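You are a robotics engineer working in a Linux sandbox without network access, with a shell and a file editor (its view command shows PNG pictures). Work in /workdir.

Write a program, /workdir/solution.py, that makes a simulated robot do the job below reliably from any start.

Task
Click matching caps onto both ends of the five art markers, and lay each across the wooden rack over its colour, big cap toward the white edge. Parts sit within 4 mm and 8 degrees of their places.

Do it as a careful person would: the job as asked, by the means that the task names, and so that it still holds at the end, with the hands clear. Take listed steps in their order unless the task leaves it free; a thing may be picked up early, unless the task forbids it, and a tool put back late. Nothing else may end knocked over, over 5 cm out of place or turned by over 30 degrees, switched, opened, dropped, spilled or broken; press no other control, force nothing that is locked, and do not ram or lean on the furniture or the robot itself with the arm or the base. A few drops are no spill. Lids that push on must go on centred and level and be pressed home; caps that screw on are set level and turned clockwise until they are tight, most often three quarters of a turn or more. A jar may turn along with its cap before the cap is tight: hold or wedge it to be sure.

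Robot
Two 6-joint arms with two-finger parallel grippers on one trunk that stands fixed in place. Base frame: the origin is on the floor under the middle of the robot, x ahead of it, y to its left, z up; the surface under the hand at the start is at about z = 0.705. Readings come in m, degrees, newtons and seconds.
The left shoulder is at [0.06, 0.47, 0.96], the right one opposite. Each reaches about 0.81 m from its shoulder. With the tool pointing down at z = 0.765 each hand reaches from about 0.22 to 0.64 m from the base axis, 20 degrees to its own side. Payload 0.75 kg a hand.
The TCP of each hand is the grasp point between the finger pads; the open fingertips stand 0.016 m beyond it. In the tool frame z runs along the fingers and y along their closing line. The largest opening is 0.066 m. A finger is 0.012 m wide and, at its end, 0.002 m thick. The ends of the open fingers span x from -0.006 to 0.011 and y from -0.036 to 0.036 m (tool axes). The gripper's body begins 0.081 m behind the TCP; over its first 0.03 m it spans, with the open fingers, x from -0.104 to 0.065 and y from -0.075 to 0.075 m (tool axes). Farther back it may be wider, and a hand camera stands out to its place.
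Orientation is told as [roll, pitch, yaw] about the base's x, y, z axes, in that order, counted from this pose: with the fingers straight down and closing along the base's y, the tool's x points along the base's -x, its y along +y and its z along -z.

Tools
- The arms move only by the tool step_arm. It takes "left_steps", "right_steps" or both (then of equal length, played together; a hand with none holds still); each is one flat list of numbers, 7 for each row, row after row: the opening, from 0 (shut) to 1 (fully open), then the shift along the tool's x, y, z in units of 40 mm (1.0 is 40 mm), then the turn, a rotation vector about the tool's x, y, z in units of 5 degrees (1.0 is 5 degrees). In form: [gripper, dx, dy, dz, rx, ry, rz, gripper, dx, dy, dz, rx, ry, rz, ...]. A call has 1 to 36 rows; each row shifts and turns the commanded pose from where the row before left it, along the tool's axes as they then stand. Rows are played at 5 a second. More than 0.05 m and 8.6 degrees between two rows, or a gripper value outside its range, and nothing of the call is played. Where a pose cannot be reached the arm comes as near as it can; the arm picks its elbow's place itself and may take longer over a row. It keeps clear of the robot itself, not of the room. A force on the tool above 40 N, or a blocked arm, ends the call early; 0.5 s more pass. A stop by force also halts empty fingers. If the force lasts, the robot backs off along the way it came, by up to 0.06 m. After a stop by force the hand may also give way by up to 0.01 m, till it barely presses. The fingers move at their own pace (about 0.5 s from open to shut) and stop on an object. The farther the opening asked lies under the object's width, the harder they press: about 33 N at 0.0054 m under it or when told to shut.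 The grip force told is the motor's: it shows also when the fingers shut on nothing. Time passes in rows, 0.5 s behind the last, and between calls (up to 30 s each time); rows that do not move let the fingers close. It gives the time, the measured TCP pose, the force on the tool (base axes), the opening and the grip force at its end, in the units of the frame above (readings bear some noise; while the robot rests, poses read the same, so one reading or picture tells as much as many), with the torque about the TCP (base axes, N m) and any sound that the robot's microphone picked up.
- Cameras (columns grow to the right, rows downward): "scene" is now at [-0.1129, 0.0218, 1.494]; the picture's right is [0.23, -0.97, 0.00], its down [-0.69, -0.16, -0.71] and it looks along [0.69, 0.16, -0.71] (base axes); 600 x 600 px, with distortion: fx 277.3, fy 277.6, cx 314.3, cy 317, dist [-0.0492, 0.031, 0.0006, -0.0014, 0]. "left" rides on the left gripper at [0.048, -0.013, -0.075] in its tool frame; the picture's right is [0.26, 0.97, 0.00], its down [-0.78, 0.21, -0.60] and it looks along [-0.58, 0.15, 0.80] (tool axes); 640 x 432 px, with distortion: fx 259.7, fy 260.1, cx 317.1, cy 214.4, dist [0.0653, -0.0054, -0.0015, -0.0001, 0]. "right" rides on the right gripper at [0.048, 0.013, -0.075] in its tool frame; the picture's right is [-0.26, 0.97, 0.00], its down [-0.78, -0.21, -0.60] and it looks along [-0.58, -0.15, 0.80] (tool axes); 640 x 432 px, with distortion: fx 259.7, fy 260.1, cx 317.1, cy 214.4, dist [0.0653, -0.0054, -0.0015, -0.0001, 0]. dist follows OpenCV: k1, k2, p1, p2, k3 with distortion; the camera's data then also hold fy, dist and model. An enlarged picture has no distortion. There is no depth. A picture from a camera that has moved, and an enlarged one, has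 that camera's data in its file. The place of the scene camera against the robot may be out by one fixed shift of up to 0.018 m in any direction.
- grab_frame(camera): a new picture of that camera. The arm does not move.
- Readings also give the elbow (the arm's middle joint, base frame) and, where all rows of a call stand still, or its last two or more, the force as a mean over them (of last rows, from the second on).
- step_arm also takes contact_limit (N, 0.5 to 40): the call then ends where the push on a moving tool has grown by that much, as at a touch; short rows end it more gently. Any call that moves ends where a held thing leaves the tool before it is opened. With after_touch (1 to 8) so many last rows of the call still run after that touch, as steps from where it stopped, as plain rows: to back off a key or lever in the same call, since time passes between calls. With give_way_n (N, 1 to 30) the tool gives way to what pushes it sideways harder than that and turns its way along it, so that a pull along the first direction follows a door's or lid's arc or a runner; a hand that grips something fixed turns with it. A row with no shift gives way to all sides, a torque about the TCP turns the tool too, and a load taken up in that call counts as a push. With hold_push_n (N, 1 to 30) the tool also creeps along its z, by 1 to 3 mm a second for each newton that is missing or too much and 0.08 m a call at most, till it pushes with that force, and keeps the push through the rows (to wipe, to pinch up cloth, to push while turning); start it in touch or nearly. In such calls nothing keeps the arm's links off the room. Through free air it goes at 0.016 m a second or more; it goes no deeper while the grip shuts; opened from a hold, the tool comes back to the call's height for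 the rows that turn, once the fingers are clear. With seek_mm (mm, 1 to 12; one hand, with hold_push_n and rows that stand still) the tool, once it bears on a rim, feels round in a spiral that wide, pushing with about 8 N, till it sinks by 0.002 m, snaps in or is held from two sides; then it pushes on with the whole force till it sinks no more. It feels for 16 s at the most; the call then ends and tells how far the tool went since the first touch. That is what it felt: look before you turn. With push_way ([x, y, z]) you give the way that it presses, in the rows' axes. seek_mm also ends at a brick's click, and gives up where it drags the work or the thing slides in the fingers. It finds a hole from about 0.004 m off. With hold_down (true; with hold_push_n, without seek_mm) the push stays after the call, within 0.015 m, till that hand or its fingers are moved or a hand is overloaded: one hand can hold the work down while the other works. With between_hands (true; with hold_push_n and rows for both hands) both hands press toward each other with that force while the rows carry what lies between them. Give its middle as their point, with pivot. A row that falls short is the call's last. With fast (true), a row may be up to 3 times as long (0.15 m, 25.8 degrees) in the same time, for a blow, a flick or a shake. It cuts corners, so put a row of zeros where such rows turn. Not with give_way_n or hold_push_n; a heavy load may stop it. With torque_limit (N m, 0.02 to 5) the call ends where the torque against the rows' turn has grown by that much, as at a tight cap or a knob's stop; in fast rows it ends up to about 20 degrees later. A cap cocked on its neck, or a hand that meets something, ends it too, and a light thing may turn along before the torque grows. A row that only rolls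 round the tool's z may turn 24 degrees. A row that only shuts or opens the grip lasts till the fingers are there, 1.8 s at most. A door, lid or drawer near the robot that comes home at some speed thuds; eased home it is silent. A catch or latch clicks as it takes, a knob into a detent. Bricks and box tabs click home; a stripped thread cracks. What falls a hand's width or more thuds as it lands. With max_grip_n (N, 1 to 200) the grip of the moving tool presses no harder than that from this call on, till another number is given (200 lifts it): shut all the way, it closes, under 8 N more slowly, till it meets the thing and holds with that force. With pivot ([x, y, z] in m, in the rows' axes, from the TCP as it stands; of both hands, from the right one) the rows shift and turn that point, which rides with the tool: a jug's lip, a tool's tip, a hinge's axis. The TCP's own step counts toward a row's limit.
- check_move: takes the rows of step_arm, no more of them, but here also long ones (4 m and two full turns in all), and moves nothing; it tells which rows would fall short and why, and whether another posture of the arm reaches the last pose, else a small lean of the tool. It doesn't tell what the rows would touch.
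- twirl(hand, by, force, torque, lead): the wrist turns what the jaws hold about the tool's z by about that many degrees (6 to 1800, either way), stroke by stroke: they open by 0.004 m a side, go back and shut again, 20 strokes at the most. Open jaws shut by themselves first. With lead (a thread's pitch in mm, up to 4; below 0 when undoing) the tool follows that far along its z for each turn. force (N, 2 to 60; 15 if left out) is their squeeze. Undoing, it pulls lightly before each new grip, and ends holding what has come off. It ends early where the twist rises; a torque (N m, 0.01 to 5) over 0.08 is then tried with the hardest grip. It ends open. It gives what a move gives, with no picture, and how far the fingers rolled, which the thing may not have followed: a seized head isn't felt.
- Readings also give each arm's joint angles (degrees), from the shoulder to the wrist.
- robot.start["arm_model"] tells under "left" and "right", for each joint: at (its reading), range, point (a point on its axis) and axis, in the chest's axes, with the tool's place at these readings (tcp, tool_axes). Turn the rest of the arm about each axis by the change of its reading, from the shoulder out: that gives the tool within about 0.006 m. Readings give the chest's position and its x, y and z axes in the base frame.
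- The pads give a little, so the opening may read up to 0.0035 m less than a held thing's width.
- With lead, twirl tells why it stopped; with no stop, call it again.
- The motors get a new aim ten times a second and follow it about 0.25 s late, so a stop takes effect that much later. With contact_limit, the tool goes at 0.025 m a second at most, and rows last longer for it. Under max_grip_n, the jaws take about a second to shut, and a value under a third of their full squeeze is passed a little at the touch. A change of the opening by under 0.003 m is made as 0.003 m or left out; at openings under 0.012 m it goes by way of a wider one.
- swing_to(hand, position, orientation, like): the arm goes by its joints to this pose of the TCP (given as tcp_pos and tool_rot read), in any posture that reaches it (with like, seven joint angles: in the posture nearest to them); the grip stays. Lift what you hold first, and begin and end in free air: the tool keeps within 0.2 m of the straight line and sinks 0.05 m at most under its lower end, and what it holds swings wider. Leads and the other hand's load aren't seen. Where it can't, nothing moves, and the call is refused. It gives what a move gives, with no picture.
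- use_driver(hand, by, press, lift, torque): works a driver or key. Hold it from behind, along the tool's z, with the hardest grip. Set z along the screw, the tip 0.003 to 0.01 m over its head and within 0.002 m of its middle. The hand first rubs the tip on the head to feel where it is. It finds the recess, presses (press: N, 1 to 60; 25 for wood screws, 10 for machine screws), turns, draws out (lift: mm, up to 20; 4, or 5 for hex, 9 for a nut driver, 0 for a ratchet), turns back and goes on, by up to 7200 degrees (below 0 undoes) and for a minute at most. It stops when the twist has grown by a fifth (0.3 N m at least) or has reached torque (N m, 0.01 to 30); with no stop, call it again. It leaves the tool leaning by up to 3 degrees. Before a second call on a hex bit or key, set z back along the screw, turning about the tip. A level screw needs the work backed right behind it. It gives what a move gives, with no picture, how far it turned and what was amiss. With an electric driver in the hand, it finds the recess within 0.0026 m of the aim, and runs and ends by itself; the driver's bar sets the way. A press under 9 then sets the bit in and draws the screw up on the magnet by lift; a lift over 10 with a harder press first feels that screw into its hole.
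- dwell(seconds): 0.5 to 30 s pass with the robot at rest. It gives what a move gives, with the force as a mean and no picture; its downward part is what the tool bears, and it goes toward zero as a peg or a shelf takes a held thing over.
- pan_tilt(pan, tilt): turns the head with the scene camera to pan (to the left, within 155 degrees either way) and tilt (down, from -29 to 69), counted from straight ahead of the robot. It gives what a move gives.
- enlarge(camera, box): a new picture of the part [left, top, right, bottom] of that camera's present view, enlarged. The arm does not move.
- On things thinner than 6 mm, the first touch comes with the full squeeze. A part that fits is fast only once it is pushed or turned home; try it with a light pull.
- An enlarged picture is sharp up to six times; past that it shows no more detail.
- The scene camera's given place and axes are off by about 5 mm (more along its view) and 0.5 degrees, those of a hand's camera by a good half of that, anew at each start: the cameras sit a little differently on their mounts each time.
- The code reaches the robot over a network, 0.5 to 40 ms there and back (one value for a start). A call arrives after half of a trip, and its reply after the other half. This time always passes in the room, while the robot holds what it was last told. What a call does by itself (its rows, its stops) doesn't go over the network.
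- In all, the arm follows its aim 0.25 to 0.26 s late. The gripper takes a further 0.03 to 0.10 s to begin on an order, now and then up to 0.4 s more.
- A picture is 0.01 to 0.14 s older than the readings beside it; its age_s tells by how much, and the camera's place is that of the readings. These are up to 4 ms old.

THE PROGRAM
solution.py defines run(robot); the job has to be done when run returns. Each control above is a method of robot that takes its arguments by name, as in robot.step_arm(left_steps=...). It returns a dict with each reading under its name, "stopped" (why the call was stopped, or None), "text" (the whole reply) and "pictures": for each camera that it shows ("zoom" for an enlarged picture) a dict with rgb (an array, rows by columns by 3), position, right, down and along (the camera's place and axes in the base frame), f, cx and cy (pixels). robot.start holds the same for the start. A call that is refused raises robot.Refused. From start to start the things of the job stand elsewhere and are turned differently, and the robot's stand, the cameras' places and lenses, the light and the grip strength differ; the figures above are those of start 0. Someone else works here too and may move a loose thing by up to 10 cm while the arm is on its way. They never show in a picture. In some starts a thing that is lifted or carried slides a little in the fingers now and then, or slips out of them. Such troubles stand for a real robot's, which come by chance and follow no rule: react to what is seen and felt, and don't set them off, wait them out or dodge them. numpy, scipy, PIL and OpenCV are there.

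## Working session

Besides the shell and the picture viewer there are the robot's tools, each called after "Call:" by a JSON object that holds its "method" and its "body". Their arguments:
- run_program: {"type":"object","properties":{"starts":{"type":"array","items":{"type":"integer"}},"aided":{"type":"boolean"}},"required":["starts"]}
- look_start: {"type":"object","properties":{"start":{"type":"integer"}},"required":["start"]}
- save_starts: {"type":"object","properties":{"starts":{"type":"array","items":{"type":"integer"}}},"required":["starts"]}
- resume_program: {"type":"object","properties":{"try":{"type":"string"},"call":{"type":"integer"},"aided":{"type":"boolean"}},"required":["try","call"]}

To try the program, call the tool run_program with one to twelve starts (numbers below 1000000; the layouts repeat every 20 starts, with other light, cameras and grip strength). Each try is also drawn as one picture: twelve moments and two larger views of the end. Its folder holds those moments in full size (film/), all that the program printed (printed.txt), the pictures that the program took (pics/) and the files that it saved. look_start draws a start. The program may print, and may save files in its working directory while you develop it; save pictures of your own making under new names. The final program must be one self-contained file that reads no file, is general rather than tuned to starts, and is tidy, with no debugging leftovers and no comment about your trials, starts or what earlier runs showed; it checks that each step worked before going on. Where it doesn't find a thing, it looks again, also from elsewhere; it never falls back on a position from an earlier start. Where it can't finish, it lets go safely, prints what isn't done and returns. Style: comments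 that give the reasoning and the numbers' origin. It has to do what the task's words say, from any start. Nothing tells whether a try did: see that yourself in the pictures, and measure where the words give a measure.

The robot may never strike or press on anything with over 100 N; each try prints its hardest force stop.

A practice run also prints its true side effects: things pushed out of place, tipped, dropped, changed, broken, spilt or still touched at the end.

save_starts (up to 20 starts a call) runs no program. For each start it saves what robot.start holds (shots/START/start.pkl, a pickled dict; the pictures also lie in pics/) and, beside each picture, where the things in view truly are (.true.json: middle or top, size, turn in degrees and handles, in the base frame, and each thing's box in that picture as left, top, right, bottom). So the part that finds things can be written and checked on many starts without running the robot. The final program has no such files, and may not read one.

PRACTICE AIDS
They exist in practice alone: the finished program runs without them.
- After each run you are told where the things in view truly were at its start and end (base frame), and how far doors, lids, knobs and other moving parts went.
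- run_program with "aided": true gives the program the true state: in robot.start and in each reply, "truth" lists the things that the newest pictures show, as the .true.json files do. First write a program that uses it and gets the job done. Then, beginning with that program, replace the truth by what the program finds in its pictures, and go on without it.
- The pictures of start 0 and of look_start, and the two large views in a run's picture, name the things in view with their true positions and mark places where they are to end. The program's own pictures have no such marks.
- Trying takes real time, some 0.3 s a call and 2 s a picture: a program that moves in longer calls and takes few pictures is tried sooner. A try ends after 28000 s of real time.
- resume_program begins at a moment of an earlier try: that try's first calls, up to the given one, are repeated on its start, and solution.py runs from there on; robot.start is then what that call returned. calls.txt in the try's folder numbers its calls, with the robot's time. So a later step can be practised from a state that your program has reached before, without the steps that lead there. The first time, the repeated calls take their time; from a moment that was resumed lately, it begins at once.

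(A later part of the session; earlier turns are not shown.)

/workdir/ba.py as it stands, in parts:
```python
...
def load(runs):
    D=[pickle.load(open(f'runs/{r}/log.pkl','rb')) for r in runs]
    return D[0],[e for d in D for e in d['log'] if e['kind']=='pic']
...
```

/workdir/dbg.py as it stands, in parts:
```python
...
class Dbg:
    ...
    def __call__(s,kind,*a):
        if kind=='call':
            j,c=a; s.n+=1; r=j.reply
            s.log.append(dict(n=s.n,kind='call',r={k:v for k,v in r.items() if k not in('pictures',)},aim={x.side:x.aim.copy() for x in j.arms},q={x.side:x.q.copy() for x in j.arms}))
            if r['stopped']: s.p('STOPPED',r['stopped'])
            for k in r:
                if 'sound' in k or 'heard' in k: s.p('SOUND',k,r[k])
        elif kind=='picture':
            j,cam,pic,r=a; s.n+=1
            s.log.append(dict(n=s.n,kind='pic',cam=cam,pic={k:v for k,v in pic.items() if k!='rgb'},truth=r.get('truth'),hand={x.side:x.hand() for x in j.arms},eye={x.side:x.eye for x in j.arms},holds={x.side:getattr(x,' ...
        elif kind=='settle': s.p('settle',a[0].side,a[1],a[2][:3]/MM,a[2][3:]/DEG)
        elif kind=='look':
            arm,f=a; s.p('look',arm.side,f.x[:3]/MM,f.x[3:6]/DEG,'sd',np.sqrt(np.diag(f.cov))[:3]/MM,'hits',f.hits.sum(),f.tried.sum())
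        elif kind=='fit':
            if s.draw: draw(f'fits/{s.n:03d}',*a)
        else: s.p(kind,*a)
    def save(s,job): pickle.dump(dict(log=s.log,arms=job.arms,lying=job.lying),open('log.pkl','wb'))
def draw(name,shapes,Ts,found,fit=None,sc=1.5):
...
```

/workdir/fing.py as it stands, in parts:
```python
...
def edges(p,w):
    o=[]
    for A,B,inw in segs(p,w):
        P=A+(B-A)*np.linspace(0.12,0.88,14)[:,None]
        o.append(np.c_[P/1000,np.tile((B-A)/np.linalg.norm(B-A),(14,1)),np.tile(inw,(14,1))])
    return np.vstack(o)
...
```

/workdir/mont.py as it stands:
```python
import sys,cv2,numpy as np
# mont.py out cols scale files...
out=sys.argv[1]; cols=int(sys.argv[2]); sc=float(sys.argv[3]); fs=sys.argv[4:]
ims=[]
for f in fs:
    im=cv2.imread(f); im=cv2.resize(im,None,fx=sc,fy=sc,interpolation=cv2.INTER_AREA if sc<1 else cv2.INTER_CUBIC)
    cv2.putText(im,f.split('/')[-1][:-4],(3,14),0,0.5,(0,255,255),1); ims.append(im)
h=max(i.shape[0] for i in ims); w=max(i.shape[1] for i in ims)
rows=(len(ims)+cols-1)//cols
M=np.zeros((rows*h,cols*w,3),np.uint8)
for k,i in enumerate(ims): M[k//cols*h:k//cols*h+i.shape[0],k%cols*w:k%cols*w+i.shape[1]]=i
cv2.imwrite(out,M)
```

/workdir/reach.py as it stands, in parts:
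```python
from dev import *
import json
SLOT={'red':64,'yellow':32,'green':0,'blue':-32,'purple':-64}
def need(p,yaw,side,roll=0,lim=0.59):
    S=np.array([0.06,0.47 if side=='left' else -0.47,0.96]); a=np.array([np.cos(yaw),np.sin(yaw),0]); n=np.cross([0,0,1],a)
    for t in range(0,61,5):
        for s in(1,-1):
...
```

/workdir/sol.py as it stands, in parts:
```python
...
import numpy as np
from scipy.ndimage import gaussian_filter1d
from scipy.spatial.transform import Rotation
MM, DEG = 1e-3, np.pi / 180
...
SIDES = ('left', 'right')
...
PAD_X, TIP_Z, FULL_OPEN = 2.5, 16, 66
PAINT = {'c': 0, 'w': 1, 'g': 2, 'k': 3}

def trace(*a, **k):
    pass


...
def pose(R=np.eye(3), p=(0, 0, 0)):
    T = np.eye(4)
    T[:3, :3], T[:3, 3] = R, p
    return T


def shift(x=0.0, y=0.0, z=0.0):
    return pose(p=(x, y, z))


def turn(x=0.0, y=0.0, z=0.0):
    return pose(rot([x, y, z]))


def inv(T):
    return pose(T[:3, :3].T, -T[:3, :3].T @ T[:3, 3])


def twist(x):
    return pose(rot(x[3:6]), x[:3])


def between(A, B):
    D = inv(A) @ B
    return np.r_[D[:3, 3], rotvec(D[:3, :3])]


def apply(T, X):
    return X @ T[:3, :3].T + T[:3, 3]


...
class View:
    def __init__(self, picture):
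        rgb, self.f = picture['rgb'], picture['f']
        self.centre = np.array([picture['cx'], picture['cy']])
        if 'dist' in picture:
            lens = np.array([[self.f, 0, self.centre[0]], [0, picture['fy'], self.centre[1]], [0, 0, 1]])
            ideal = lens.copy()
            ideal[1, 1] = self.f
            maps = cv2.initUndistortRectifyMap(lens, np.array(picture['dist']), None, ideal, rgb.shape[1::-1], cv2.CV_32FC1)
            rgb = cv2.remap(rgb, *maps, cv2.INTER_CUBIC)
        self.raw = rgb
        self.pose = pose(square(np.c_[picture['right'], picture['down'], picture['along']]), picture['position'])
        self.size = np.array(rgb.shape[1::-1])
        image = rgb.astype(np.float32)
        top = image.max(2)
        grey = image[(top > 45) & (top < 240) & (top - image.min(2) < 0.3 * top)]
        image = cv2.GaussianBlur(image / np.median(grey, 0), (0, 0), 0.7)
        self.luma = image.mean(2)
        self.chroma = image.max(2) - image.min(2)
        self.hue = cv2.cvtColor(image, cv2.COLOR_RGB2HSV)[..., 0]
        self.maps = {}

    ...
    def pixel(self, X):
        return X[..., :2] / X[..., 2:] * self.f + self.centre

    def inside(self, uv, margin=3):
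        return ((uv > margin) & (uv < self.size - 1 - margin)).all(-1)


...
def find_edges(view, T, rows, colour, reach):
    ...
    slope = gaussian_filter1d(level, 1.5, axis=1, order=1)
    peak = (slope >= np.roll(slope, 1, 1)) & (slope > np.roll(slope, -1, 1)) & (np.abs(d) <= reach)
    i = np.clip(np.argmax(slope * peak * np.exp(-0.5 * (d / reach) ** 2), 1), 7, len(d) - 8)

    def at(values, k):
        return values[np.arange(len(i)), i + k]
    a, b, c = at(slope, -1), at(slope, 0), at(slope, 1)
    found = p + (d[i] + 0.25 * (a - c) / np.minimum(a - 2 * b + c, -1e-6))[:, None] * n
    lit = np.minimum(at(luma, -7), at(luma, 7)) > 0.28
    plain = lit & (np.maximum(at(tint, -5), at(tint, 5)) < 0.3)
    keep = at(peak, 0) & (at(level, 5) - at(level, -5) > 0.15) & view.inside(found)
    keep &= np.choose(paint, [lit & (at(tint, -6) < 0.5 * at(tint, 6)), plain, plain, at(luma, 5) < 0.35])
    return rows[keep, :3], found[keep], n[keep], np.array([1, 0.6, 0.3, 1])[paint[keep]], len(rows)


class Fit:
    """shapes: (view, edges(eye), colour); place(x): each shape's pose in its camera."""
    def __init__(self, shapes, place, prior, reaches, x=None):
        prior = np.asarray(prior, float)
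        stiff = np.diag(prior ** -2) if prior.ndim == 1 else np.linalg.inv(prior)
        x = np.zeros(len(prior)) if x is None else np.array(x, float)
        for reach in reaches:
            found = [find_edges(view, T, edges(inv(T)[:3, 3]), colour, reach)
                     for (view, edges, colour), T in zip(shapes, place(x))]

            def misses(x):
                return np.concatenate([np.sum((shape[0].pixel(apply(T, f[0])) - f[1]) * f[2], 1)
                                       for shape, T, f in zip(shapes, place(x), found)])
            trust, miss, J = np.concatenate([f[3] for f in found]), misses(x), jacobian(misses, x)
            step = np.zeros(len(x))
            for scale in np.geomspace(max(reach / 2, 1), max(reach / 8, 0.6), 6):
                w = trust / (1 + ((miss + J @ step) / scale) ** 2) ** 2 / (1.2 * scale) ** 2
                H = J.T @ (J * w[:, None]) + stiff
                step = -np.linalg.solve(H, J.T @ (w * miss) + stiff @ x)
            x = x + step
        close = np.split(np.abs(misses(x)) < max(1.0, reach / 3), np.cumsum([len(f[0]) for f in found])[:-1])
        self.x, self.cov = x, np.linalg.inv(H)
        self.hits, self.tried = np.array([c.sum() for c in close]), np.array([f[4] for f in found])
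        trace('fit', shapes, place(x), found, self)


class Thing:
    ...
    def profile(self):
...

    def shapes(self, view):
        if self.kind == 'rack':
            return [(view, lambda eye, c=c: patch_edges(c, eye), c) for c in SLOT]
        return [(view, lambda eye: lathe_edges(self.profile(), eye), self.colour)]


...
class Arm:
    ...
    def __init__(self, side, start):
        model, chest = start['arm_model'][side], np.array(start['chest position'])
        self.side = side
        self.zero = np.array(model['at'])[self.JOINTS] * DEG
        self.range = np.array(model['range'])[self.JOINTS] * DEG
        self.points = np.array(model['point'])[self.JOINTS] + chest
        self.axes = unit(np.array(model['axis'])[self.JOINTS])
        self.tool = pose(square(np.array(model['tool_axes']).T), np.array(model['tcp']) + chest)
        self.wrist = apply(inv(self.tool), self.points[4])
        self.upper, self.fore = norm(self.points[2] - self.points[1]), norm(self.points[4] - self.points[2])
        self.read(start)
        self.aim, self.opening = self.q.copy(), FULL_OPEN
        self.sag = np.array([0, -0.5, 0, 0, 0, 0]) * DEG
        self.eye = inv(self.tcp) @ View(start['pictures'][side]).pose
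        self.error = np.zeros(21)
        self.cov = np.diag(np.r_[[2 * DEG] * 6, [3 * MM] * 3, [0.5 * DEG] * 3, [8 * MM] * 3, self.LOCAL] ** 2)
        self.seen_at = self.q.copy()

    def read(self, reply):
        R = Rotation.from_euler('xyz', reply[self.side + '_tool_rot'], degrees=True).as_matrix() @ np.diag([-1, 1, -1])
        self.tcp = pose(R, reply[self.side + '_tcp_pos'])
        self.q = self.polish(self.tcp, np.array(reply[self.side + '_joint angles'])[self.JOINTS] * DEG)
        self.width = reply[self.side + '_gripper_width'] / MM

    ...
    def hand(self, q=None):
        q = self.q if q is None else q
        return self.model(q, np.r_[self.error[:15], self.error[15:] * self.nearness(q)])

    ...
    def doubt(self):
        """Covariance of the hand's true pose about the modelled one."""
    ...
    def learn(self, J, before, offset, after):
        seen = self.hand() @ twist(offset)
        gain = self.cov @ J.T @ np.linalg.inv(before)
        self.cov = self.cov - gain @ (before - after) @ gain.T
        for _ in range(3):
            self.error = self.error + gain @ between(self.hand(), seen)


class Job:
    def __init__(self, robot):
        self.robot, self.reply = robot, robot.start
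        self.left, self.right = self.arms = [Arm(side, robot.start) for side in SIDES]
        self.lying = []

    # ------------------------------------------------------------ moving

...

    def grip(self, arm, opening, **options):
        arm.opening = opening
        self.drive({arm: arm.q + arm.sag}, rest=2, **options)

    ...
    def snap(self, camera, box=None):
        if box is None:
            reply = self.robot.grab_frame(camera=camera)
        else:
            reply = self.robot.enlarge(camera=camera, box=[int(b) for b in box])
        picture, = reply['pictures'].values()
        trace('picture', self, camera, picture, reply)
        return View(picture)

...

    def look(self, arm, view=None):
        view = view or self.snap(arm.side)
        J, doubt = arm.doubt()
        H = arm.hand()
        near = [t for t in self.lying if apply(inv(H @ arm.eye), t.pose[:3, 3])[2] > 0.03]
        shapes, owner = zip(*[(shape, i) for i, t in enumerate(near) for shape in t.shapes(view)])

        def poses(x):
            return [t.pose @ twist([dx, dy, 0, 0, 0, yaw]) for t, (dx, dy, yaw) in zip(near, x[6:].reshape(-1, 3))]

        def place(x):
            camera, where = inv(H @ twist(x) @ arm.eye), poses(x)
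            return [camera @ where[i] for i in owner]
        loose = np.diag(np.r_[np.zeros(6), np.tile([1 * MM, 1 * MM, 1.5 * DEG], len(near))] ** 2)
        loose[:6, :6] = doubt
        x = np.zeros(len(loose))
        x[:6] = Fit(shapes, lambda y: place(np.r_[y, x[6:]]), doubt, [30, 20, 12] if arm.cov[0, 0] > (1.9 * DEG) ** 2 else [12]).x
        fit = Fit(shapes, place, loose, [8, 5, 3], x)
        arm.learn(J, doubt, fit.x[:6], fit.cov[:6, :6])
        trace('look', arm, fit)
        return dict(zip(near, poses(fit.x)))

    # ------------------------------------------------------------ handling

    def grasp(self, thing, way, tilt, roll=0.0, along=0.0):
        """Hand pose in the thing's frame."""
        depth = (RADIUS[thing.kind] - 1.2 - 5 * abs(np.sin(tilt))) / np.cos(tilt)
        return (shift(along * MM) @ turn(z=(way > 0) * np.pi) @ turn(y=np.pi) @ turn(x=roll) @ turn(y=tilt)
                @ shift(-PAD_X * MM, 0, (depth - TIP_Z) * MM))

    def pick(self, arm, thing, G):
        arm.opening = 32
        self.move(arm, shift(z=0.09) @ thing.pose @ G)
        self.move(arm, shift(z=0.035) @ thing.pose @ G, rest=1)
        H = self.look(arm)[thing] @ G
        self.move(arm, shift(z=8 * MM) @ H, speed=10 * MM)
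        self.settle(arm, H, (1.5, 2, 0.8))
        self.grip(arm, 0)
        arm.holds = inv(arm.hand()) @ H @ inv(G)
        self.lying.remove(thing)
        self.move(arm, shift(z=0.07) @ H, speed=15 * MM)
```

View /workdir/m.png

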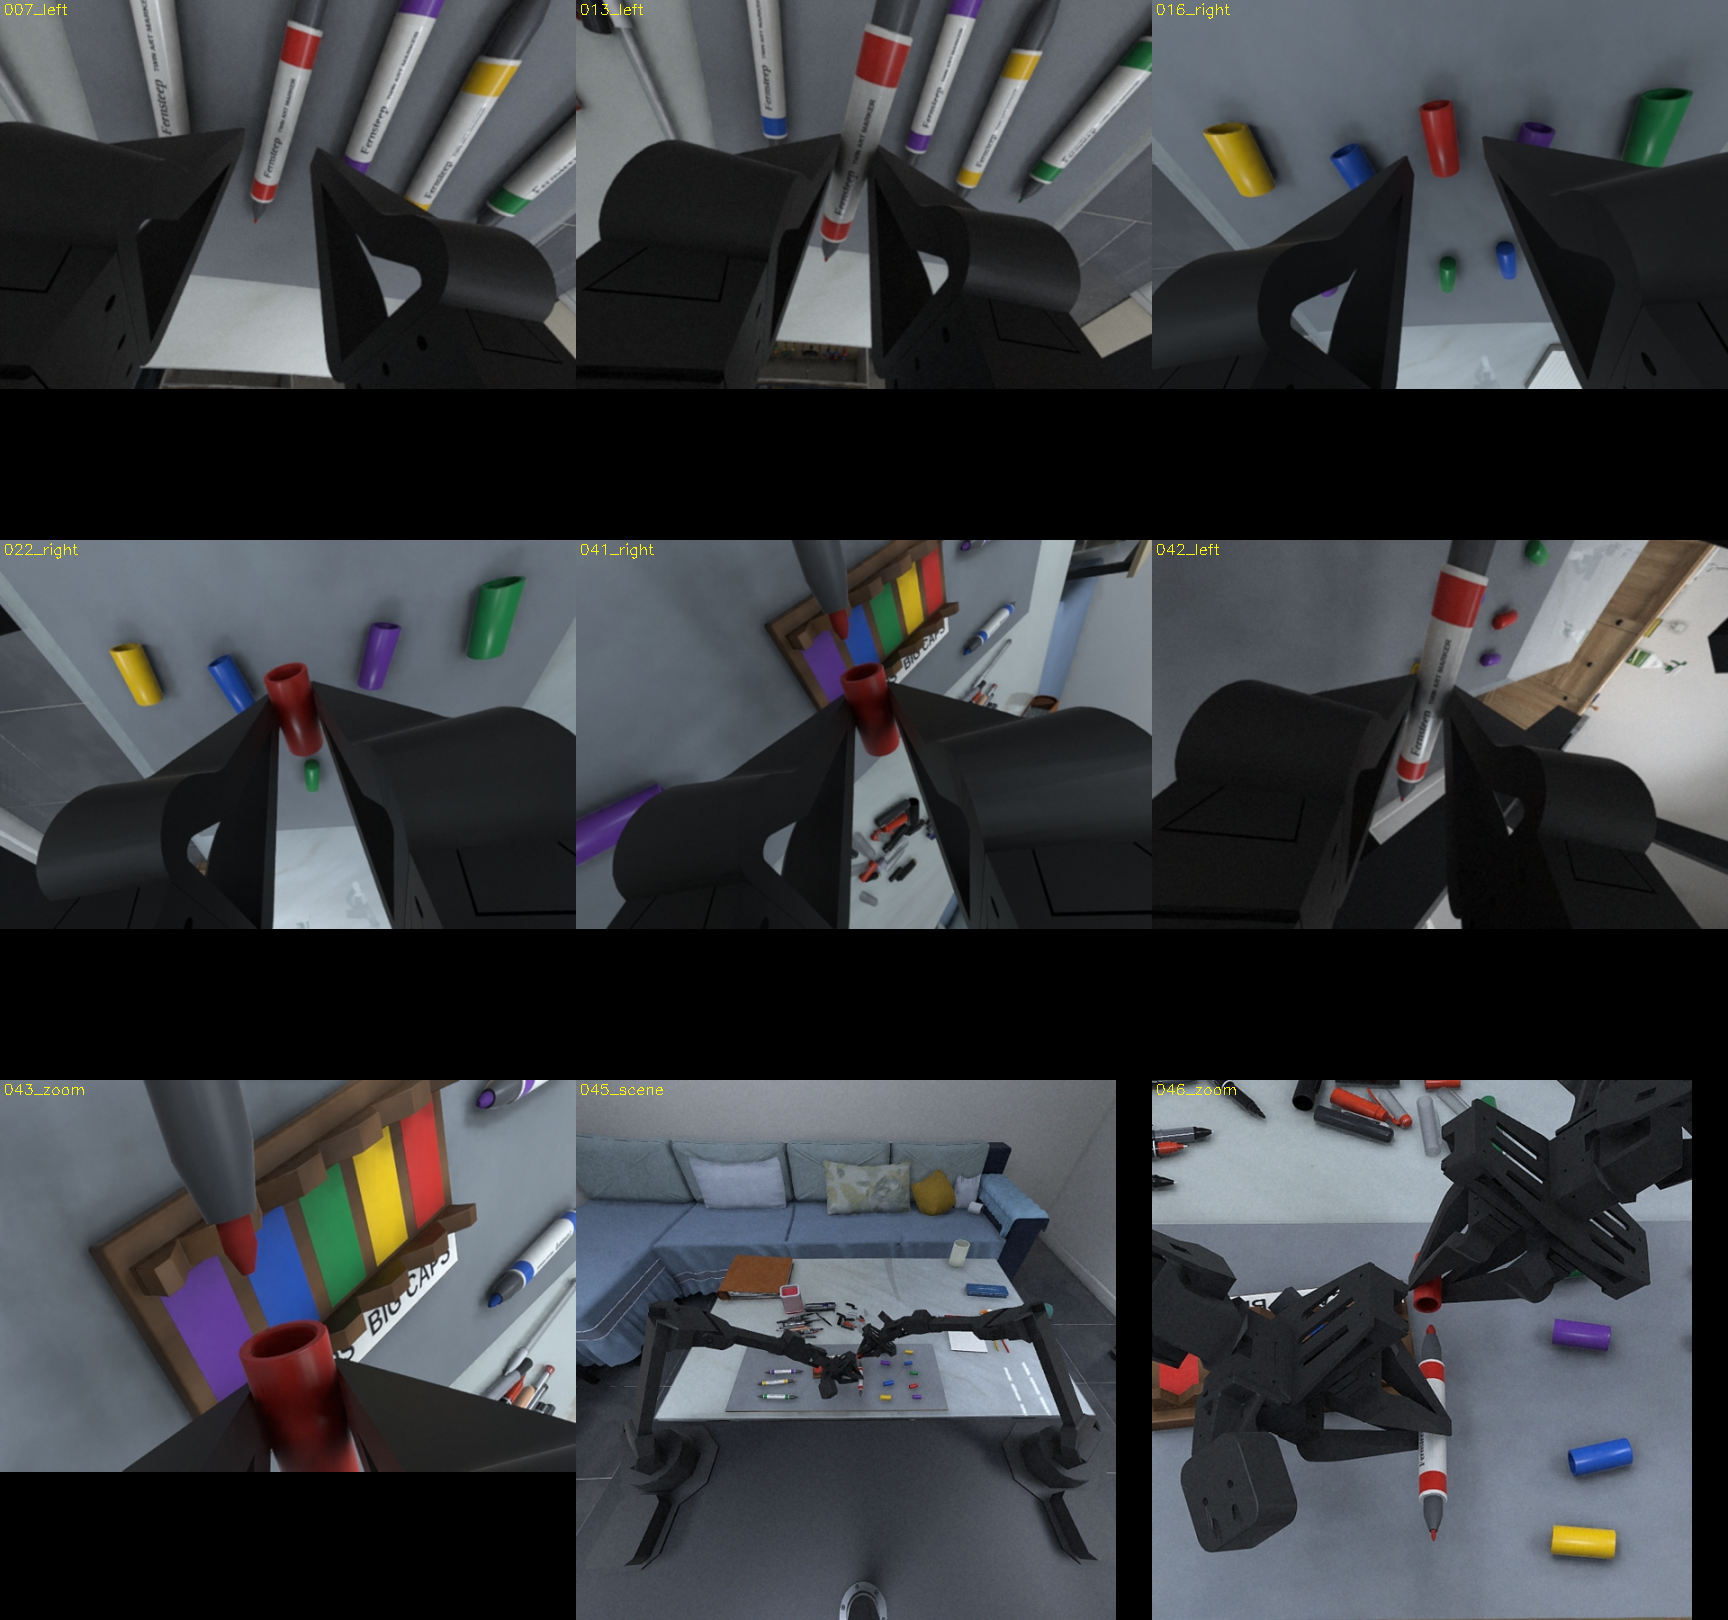

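```bash
cd /workdir; python3 - <<'E'
s=open('sol.py').read()
a=s.index("    def look(self, arm, view=None):"); b=s.index("    # ------------------------------------------------------------ handling")
s=s[:a]+'''    def zoom(self, camera, point, size):
        """An enlarged picture about a point; size is the width in plain pixels."""
        eye, plain = self.camera(camera), self.robot.start['pictures'][camera]
        X = apply(inv(eye), point)
        height, width = plain['rgb'].shape[:2]
        box = np.array([size, size * height / width])
        middle = X[:2] / X[2] * plain['f'] + [plain['cx'], plain['cy']]
        corner = np.clip(middle - box / 2, 0, [width, height] - box)
        return self.snap(camera, np.r_[corner, corner + box])

    def camera(self, name):
        if name == 'scene':
            return self.head
        arm = self.arms[SIDES.index(name)]
        return arm.hand() @ arm.eye

    def observe(self, views, arms, reaches=(12, 8, 5, 3)):
        """Fit hands, what they hold and what lies about to pictures of one moment."""
        doubts = {arm: arm.doubt() for arm in arms}
        hands = {arm: arm.hand() for arm in arms}
        holder = {arm.holds: arm for arm in arms if arm.holds}
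        shapes, owners = [], []
        for view in views:
            for thing in self.lying + list(holder):
                at = hands[holder[thing]] @ holder[thing].grip if thing in holder else thing.pose
                X = apply(inv(self.camera(view.camera)) @ at, np.linspace(-1, 1, 5)[:, None] * thing.span())
                if view.inside(view.pixel(X[X[:, 2] > 0.03])).any():
                    for shape in thing.shapes(view):
                        shapes.append(shape)
                        owners.append(thing)
        blocks = {arm: doubts[arm][1] for arm in arms}
        for thing in owners:
            blocks[thing] = np.diag((IN_HAND if thing in holder else ON_MAT) ** 2)
        ends = np.cumsum([len(b) for b in blocks.values()])
        part = {key: slice(end - len(b), end) for (key, b), end in zip(blocks.items(), ends)}

        def poses(x):
            at = {arm: hands[arm] @ twist(x[part[arm]]) for arm in arms}
            for thing in dict.fromkeys(owners):
                d = x[part[thing]]
                if thing in holder:
                    at[thing] = at[holder[thing]] @ nudged(holder[thing].grip, d)
                else:
                    at[thing] = thing.pose @ twist([d[0], d[1], 0, 0, 0, d[2]])
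            return at

        def place(x):
            at = poses(x)
            eyes = {'scene': inv(self.head), **{arm.side: inv(at[arm] @ arm.eye) for arm in arms}}
            return [eyes[shape[0].camera] @ at[thing] for shape, thing in zip(shapes, owners)]
        fit = Fit(shapes, place, block_diag(*blocks.values()), reaches)
        for arm in arms:
            arm.learn(*doubts[arm], fit.x[part[arm]], fit.cov[part[arm], part[arm]])
            if arm.holds in part:
                arm.grip = nudged(arm.grip, fit.x[part[arm.holds]])
        trace('observe', fit, part, shapes, owners)
        return poses(fit.x)

'''+s[b:]
s=s.replace("from scipy.ndimage","from scipy.linalg import block_diag\nfrom scipy.ndimage")
s=s.replace("PAINT = {","IN_HAND = np.array([3 * MM, 0.4 * MM, 2 * MM, 3 * DEG, 0.7 * DEG])\nON_MAT = np.array([1 * MM, 1 * MM, 1.5 * DEG])\nPAINT = {")
s=s.replace("def between(A, B):",'''def nudged(grip, d):
    pads = shift(PAD_X * MM, 0, 10 * MM)
    return pads @ twist([d[0], d[1], d[2], 0, d[3], d[4]]) @ inv(pads) @ grip


def between(A, B):''')
s=s.replace("    def shapes(self, view):",'''    def span(self):
        if self.kind == 'rack':
            return np.array([0, 76 * MM, 0])
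        return np.array([self.profile()[-1][2] * MM, 0, 0])

    def shapes(self, view):''')
s=s.replace("    def __init__(self, picture):\n","    def __init__(self, picture, camera):\n        self.camera = camera\n").replace("View(picture)","View(picture, camera)").replace("View(start['pictures'][side])","View(start['pictures'][side], side)")
s=s.replace("        self.seen_at = self.q.copy()\n\n    def read","        self.seen_at = self.q.copy()\n        self.holds, self.grip = None, None\n\n    def read")
s=s.replace("        self.lying = []\n","        self.lying = []\n        self.head = View(robot.start['pictures']['scene'], 'scene').pose\n")
s=s.replace("        for reach in reaches:\n            found = [find_edges(view, T, edges(inv(T)[:3, 3]), colour, reach)","        for reach in reaches:\n            found = [find_edges(view, T, edges(inv(T)[:3, 3]), colour, reach)")
s=s.replace("H = self.look(arm)[thing] @ G","H = self.observe([self.snap(arm.side)], [arm])[thing] @ G")
s=s.replace("arm.holds = inv(arm.hand()) @ H @ inv(G)","arm.holds, arm.grip = thing, inv(G)")
s=s.replace("def grip(self, arm, opening","def jaws(self, arm, opening").replace("self.grip(arm, 0)","self.jaws(arm, 0)")
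open('sol.py','w').write(s)
s=open('dbg.py').read()
s=s.replace("""        elif kind=='look':
            arm,f=a; s.p('look',arm.side,f.x[:3]/MM,f.x[3:6]/DEG,'sd',np.sqrt(np.diag(f.cov))[:3]/MM,'hits',f.hits.sum(),f.tried.sum())""",
"""        elif kind=='observe':
            f,part,shapes,owners=a; sd=np.sqrt(np.diag(f.cov)); o=[]
            for k,sl in part.items():
                n=sl.stop-sl.start; u=np.r_[[MM]*3,[DEG]*3][:n]
                if n==6: o.append(f'{k.side} {f.x[sl]/u} sd {(sd[sl]/u)[:3]}')
                if n==5: o.append(f'<{k}> {f.x[sl]/u} '+' '.join(f'{sh[0].camera[0]}{h}/{t}' for sh,w,h,t in zip(shapes,owners,f.hits,f.tried) if w is k))
            s.p('obs',*o,'hits',f.hits.sum(),f.tried.sum())""").replace("holds={x.side:getattr(x,'holds',None) for x in j.arms}","grip={x.side:x.grip for x in j.arms}")
s=s.replace("lying=job.lying)","lying=job.lying,head=job.head)")
s+='''
import json
def load_pic(f):
    p=json.load(open(f[:-4]+'.json')); p['rgb']=cv2.imread(f)[...,::-1].copy(); return p
'''
open('dbg.py','w').write(s)
E
cat runs/009_start0/pics/046_zoom.json; cat runs/009_start0/pics/041_right.json; tail -8 runs/009_start0/calls.txt
```

```text
{"position": [-0.1198, 0.0001, 1.4811], "right": [0.0013, -1.0, 0.0], "down": [-0.7977, -0.001, -0.603], "along": [0.603, 0.0008, -0.7977], "f": 1657.2, "cx": 301.4, "cy": 299.9, "age_s": 0.048}{"position": [0.3994, -0.0479, 0.8591], "right": [0.2812, 0.6662, 0.6907], "down": [0.7454, -0.605, 0.28], "along": [0.6045, 0.4361, -0.6667], "f": 259.7, "cx": 317.1, "cy": 214.4, "fy": 260.1, "dist": [0.0653, -0.0054, -0.0015, -0.0001, 0], "model": "radial", "age_s": 0.018}33 44.9 s step_arm
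34 45.8 s step_arm
35 45.9 s grab_frame
36 46.0 s grab_frame
37 46.1 s enlarge
38 47.3 s pan_tilt
39 47.3 s grab_frame
40 47.5 s enlarge
```

```bash
mkdir -p /workdir/tmp; cd /workdir; cat > t2.py <<'E'
from dbg import *
P='/workdir/runs/009_start0/'
def restore(robot):
    D=pickle.load(open(P+'log.pkl','rb')); j=Job.__new__(Job); j.robot=robot; j.left,j.right=j.arms=D['arms']; j.lying=D['lying']; L,R=j.arms
    L.grip=L.holds; R.grip=R.holds; L.holds=Thing('marker','red',None); R.holds=Thing('big','red',None)
    v=View(load_pic(P+'pics/045_scene.png'),'scene'); z=View(load_pic(P+'pics/046_zoom.png'),'scene')
    sh=[(s,t) for w in(v,z) for t in j.lying for s in t.shapes(w)]
    f=Fit([s for s,t in sh],lambda x:[inv(v.pose@twist(x))@t.pose for s,t in sh],[.01]*3+[.01]*3,[30,20,8,5,3]); j.head=v.pose@twist(f.x); print(f.x)
    return j
def rel(j):
    L,R=j.arms; M=L.hand()@L.grip; C=R.hand()@R.grip@shift(.0177)@turn(z=np.pi)
    p=apply(inv(M),C[:3,3]); a=M[:3,:3].T@C[:3,0]; 
    # in the right hand's axes
    B=R.hand()[:3,:3].T@M[:3,:3]
    return f'x {p[0]/MM:.1f} lateral(yR,zR) {(B@[0,p[1],p[2]])[1:]/MM} ang {(B@[0,a[1],a[2]])[1:]/DEG} gripL {L.grip[:3,3]/MM} gripR {R.grip[:3,3]/MM} pitch {L.grip[2,0]/DEG:.1f} {R.grip[2,0]/DEG:.1f}'
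if __name__=='__main__':
    os.chdir('tmp'); d=Dbg()
    V={k:View(load_pic(P+'pics/'+f+'.png'),c) for k,f,c in (('l','042_left','left'),('r','041_right','right'),('z','043_zoom','right'),('s','046_zoom','scene'))}
    for n,use in enumerate(('lr','lz','ls','lzs','lrs','lrzs')):
        j=restore(None); d.n=n; t=time.time()
        if n==0: print(rel(j))
        j.observe([V[k] for k in use],j.arms,(30,20,12,8,5,3)); print(use,rel(j),time.time()-t)
E
python3 t2.py; cat tmp/out.txt; cd tmp/fits; python3 ../../mont.py ../../m.png 2 1 005*.jpg
```

```text
[-0.01 -0.01  0.   -0.01  0.01  0.01]
x 86.1 lateral(yR,zR) [2.7  0.32] ang [ 0.38 -0.66] gripL [ 0.81 -0.71  9.48] gripR [ 0.24 -2.41  9.1 ] pitch 0.3 -0.4
lr x 88.8 lateral(yR,zR) [ 1.02 -3.53] ang [ 0.18 -1.13] gripL [1.43 0.1  8.7 ] gripR [-2.26 -2.35  9.62] pitch 0.8 -0.9 0.39220356941223145
[-0.01 -0.01  0.   -0.01  0.01  0.01]
lz x 88.0 lateral(yR,zR) [ 0.48 -1.51] ang [-0.06 -1.43] gripL [1.45 0.1  8.62] gripR [-0.93 -2.37  9.03] pitch 0.7 -0.3 0.33301615715026855
[-0.01 -0.01  0.   -0.01  0.01  0.01]
ls x 88.0 lateral(yR,zR) [ 3.88 -0.77] ang [ 0.55 -1.17] gripL [1.36 0.11 9.11] gripR [-1.1  -2.39  8.77] pitch 1.2 -0.4 0.33538174629211426
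[-0.01 -0.01  0.   -0.01  0.01  0.01]
lzs x 89.6 lateral(yR,zR) [0.44 2.76] ang [ 0.01 -1.97] gripL [1.36 0.12 9.11] gripR [-1.92 -2.22 11.98] pitch 1.2 0.1 0.4648165702819824
[-0.01 -0.01  0.   -0.01  0.01  0.01]
lrs x 90.4 lateral(yR,zR) [0.81 2.21] ang [ 0.23 -1.06] gripL [1.35 0.12 9.16] gripR [-3.81 -2.01 13.21] pitch 1.3 -0.9 0.49421167373657227
[-0.01 -0.01  0.   -0.01  0.01  0.01]
lrzs x 89.5 lateral(yR,zR) [1.81 1.41] ang [ 0.11 -0.53] gripL [1.35 0.1  9.16] gripR [-2.48 -1.21 12.86] pitch 1.3 -1.5 0.6349408626556396
[0] obs left [ 1.06 -1.79  0.99 -0.22  0.76 -0.33] sd [0.73 0.92 0.84] right [-1.92 -1.66 -2.35  0.15 -0.41  0.01] sd [0.77 0.57 0.52] <red marker> [ 0.62  0.8  -0.76 -0.51 -0.24] l97/160 r15/36 <big red cap> [-2.5   0.05  0.5   0.54 -0.02] r3/76 hits 557 1285
[1] obs left [ 1.71 -1.42  0.49 -0.08  0.62 -0.27] sd [0.77 0.86 0.76] right [-3.17 -1.75 -0.29 -0.02 -0.17  0.28] sd [0.87 0.5  0.5 ] <red marker> [ 0.64  0.8  -0.85 -0.41 -0.24] l97/160 r16/33 <big red cap> [-1.17  0.04 -0.07 -0.08 -0.01] r5/54 hits 579 1056
[2] obs left [-0.07 -0.64 -0.17  0.19  1.06 -0.25] sd [0.34 0.38 0.47] right [-1.24  1.8  -0.09 -0.28 -0.07 -0.17] sd [2.53 1.95 1.82] <red marker> [ 0.54  0.81 -0.34 -0.98 -0.23] l94/160 s121/188 <big red cap> [-1.34  0.02 -0.33  0.04 -0.03] s14/75 hits 595 1353
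[3] obs left [-0.13 -0.53 -0.27  0.23  1.1  -0.22] sd [0.23 0.25 0.36] right [-1.78 -1.77 -0.1  -0.06 -0.35  0.3 ] sd [0.31 0.22 0.33] <red marker> [ 0.54  0.82 -0.34 -0.99 -0.24] l94/160 r17/32 s119/188 <big red cap> [-2.17  0.19  2.9  -0.51 -0.  ] r6/56 s8/75 hits 916 1909
[4] obs left [-0.25 -0.43 -0.4   0.28  1.14 -0.23] sd [0.23 0.25 0.36] right [-0.55 -1.43 -1.61  0.07 -0.45  0.21] sd [0.31 0.2  0.2 ] <red marker> [ 0.53  0.82 -0.3  -1.04 -0.24] l94/160 r14/36 s121/188 <big red cap> [-4.04  0.39  4.09  0.53 -0.13] r4/76 s10/75 hits 916 2140
[5] obs left [ 0.19 -1.06  0.18  0.03  0.96 -0.36] sd [0.22 0.25 0.34] right [-1.44 -2.25 -1.12 -0.02 -0.44  0.36] sd [0.22 0.19 0.18] <red marker> [ 0.53  0.81 -0.29 -1.03 -0.24] l92/160 r14/34 r16/33 s120/188 <big red cap> [-2.71  1.2   3.71  1.18  0.03] r10/76 r13/56 s10/75 hits 1262 2684
```

View /workdir/m.png

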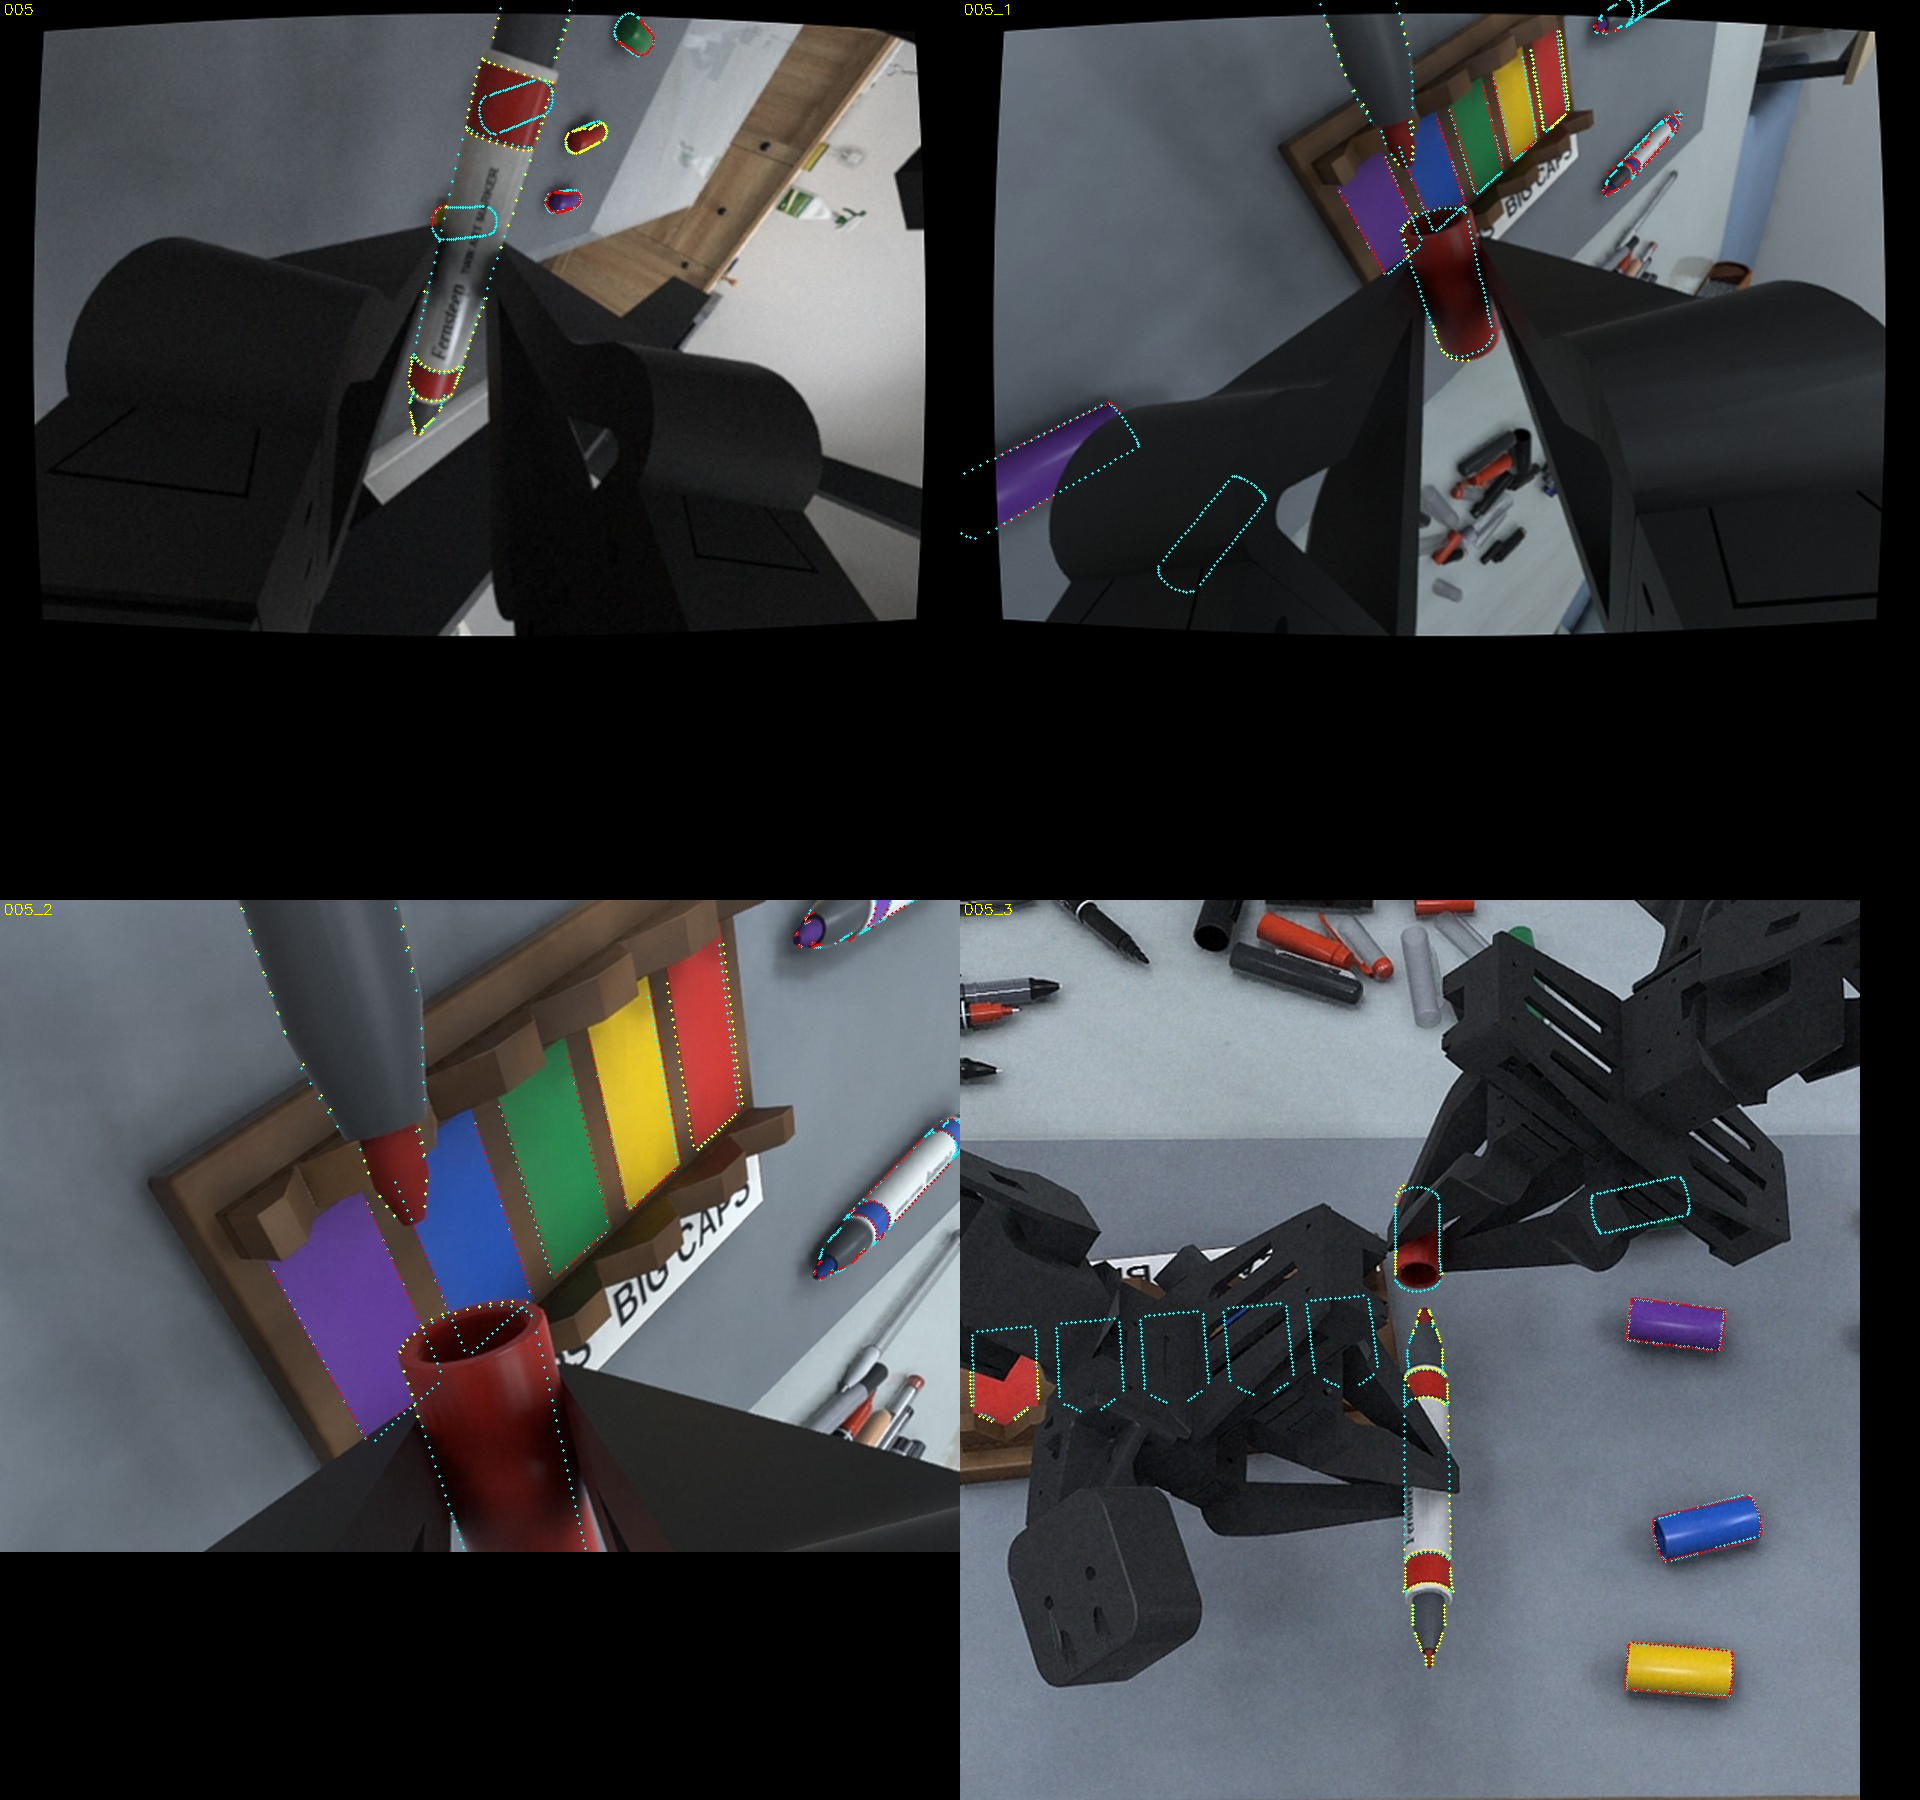

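```bash
cd /workdir; python3 - <<'E'
s=open('sol.py').read()
s=s.replace("""    lit = np.minimum(at(luma, -7), at(luma, 7)) > 0.28
    plain = lit & (""","""    lit = at(luma, -7) + at(tint, -7) / 2 > 0.3
    plain = lit & (at(luma, 7) > 0.28) & (""")
open('sol.py','w').write(s)
s=open('t2.py').read()
s=s.replace("    v=View(load","    L.grip[1,3]=R.grip[1,3]=0\n    v=View(load")
open('t2.py','w').write(s)
E
python3 t2.py | grep -v '^\['; cat tmp/out.txt; cd tmp/fits; python3 ../../mont.py ../../m.png 2 1 003_1.jpg 003_2.jpg
```

```text
x 86.1 lateral(yR,zR) [5.05 1.02] ang [ 0.38 -0.66] gripL [0.81 0.   9.48] gripR [0.24 0.   9.1 ] pitch 0.3 -0.4
lr x 87.5 lateral(yR,zR) [ 3.51 -4.59] ang [0.51 0.17] gripL [1.41 0.15 8.87] gripR [-1.03  0.16  8.91] pitch 0.9 -2.2 0.3743267059326172
lz x 86.9 lateral(yR,zR) [ 3.12 -4.46] ang [ 0.51 -1.95] gripL [1.44 0.14 8.69] gripR [0.14 0.43 5.99] pitch 0.7 0.2 0.3132474422454834
ls x 86.6 lateral(yR,zR) [ 4.76 -1.79] ang [ 0.6  -0.84] gripL [1.36 0.18 9.13] gripR [-0.36  0.01  8.56] pitch 1.2 -0.8 0.3338510990142822
lzs x 88.7 lateral(yR,zR) [ 3.01 -0.02] ang [ 0.56 -1.  ] gripL [1.35 0.2  9.21] gripR [-1.19  0.46  9.61] pitch 1.3 -0.9 0.48644351959228516
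lrs x 88.3 lateral(yR,zR) [ 3.07 -0.03] ang [ 0.19 -3.09] gripL [1.35 0.19 9.19] gripR [-1.59  0.23 10.19] pitch 1.3 1.1 0.49233031272888184
lrzs x 88.6 lateral(yR,zR) [ 3.03 -0.01] ang [ 0.53 -1.8 ] gripL [1.35 0.19 9.21] gripR [-1.15  0.42  9.51] pitch 1.3 -0.1 0.6273300647735596
[0] obs left [ 1.17 -1.87  0.54 -0.2   0.74 -0.37] sd [0.74 0.89 0.86] right [-2.03 -1.63 -2.27  0.14 -0.37  0.07] sd [0.78 0.57 0.53] <red marker> [ 0.59  0.14 -0.59 -0.67 -0.23] l98/160 r17/36 <big red cap> [-1.25  0.15 -0.26  1.8  -0.23] r36/75 hits 607 1280
[1] obs left [ 1.59 -1.56  0.33 -0.1   0.66 -0.31] sd [0.77 0.83 0.76] right [-3.03 -1.72 -0.24 -0.02 -0.19  0.31] sd [0.86 0.5  0.5 ] <red marker> [ 0.62  0.13 -0.77 -0.48 -0.23] l97/160 r17/34 <big red cap> [-0.11  0.41 -3.09 -0.55 -0.57] r26/54 hits 608 1057
[2] obs left [-0.02 -0.79 -0.13  0.14  1.05 -0.31] sd [0.36 0.4  0.49] right [-0.61  0.26 -0.73 -0.1  -0.1  -0.13] sd [2.46 1.89 1.81] <red marker> [ 0.54  0.18 -0.32 -0.98 -0.18] l101/160 s121/188 <big red cap> [-0.59  0.01 -0.56  0.42 -0.11] s27/75 hits 623 1354
[3] obs left [-0.2  -0.59 -0.39  0.23  1.1  -0.33] sd [0.23 0.24 0.35] right [-1.57 -1.8  -0.15 -0.06 -0.36  0.31] sd [0.26 0.21 0.32] <red marker> [ 0.53  0.19 -0.24 -1.05 -0.18] l101/160 r19/32 s121/188 <big red cap> [-1.42  0.44  0.48  0.54 -0.5 ] r19/56 s27/75 hits 965 1909
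[4] obs left [-0.32 -0.44 -0.51  0.29  1.15 -0.29] sd [0.23 0.25 0.35] right [-0.63 -1.35 -1.57  0.07 -0.44  0.24] sd [0.25 0.19 0.21] <red marker> [ 0.53  0.19 -0.26 -1.05 -0.19] l101/160 r15/34 s121/188 <big red cap> [-1.86  0.22  1.15 -1.51 -0.12] r35/76 s23/75 hits 982 2137
[5] obs left [-0.23 -0.54 -0.42  0.24  1.11 -0.33] sd [0.2  0.22 0.32] right [-1.47 -1.71 -0.32 -0.04 -0.36  0.28] sd [0.2  0.16 0.19] <red marker> [ 0.52  0.19 -0.24 -1.07 -0.19] l100/160 r18/34 r19/32 s121/188 <big red cap> [-1.4   0.4   0.42 -0.27 -0.44] r34/76 r19/56 s26/75 hits 1337 2682
```

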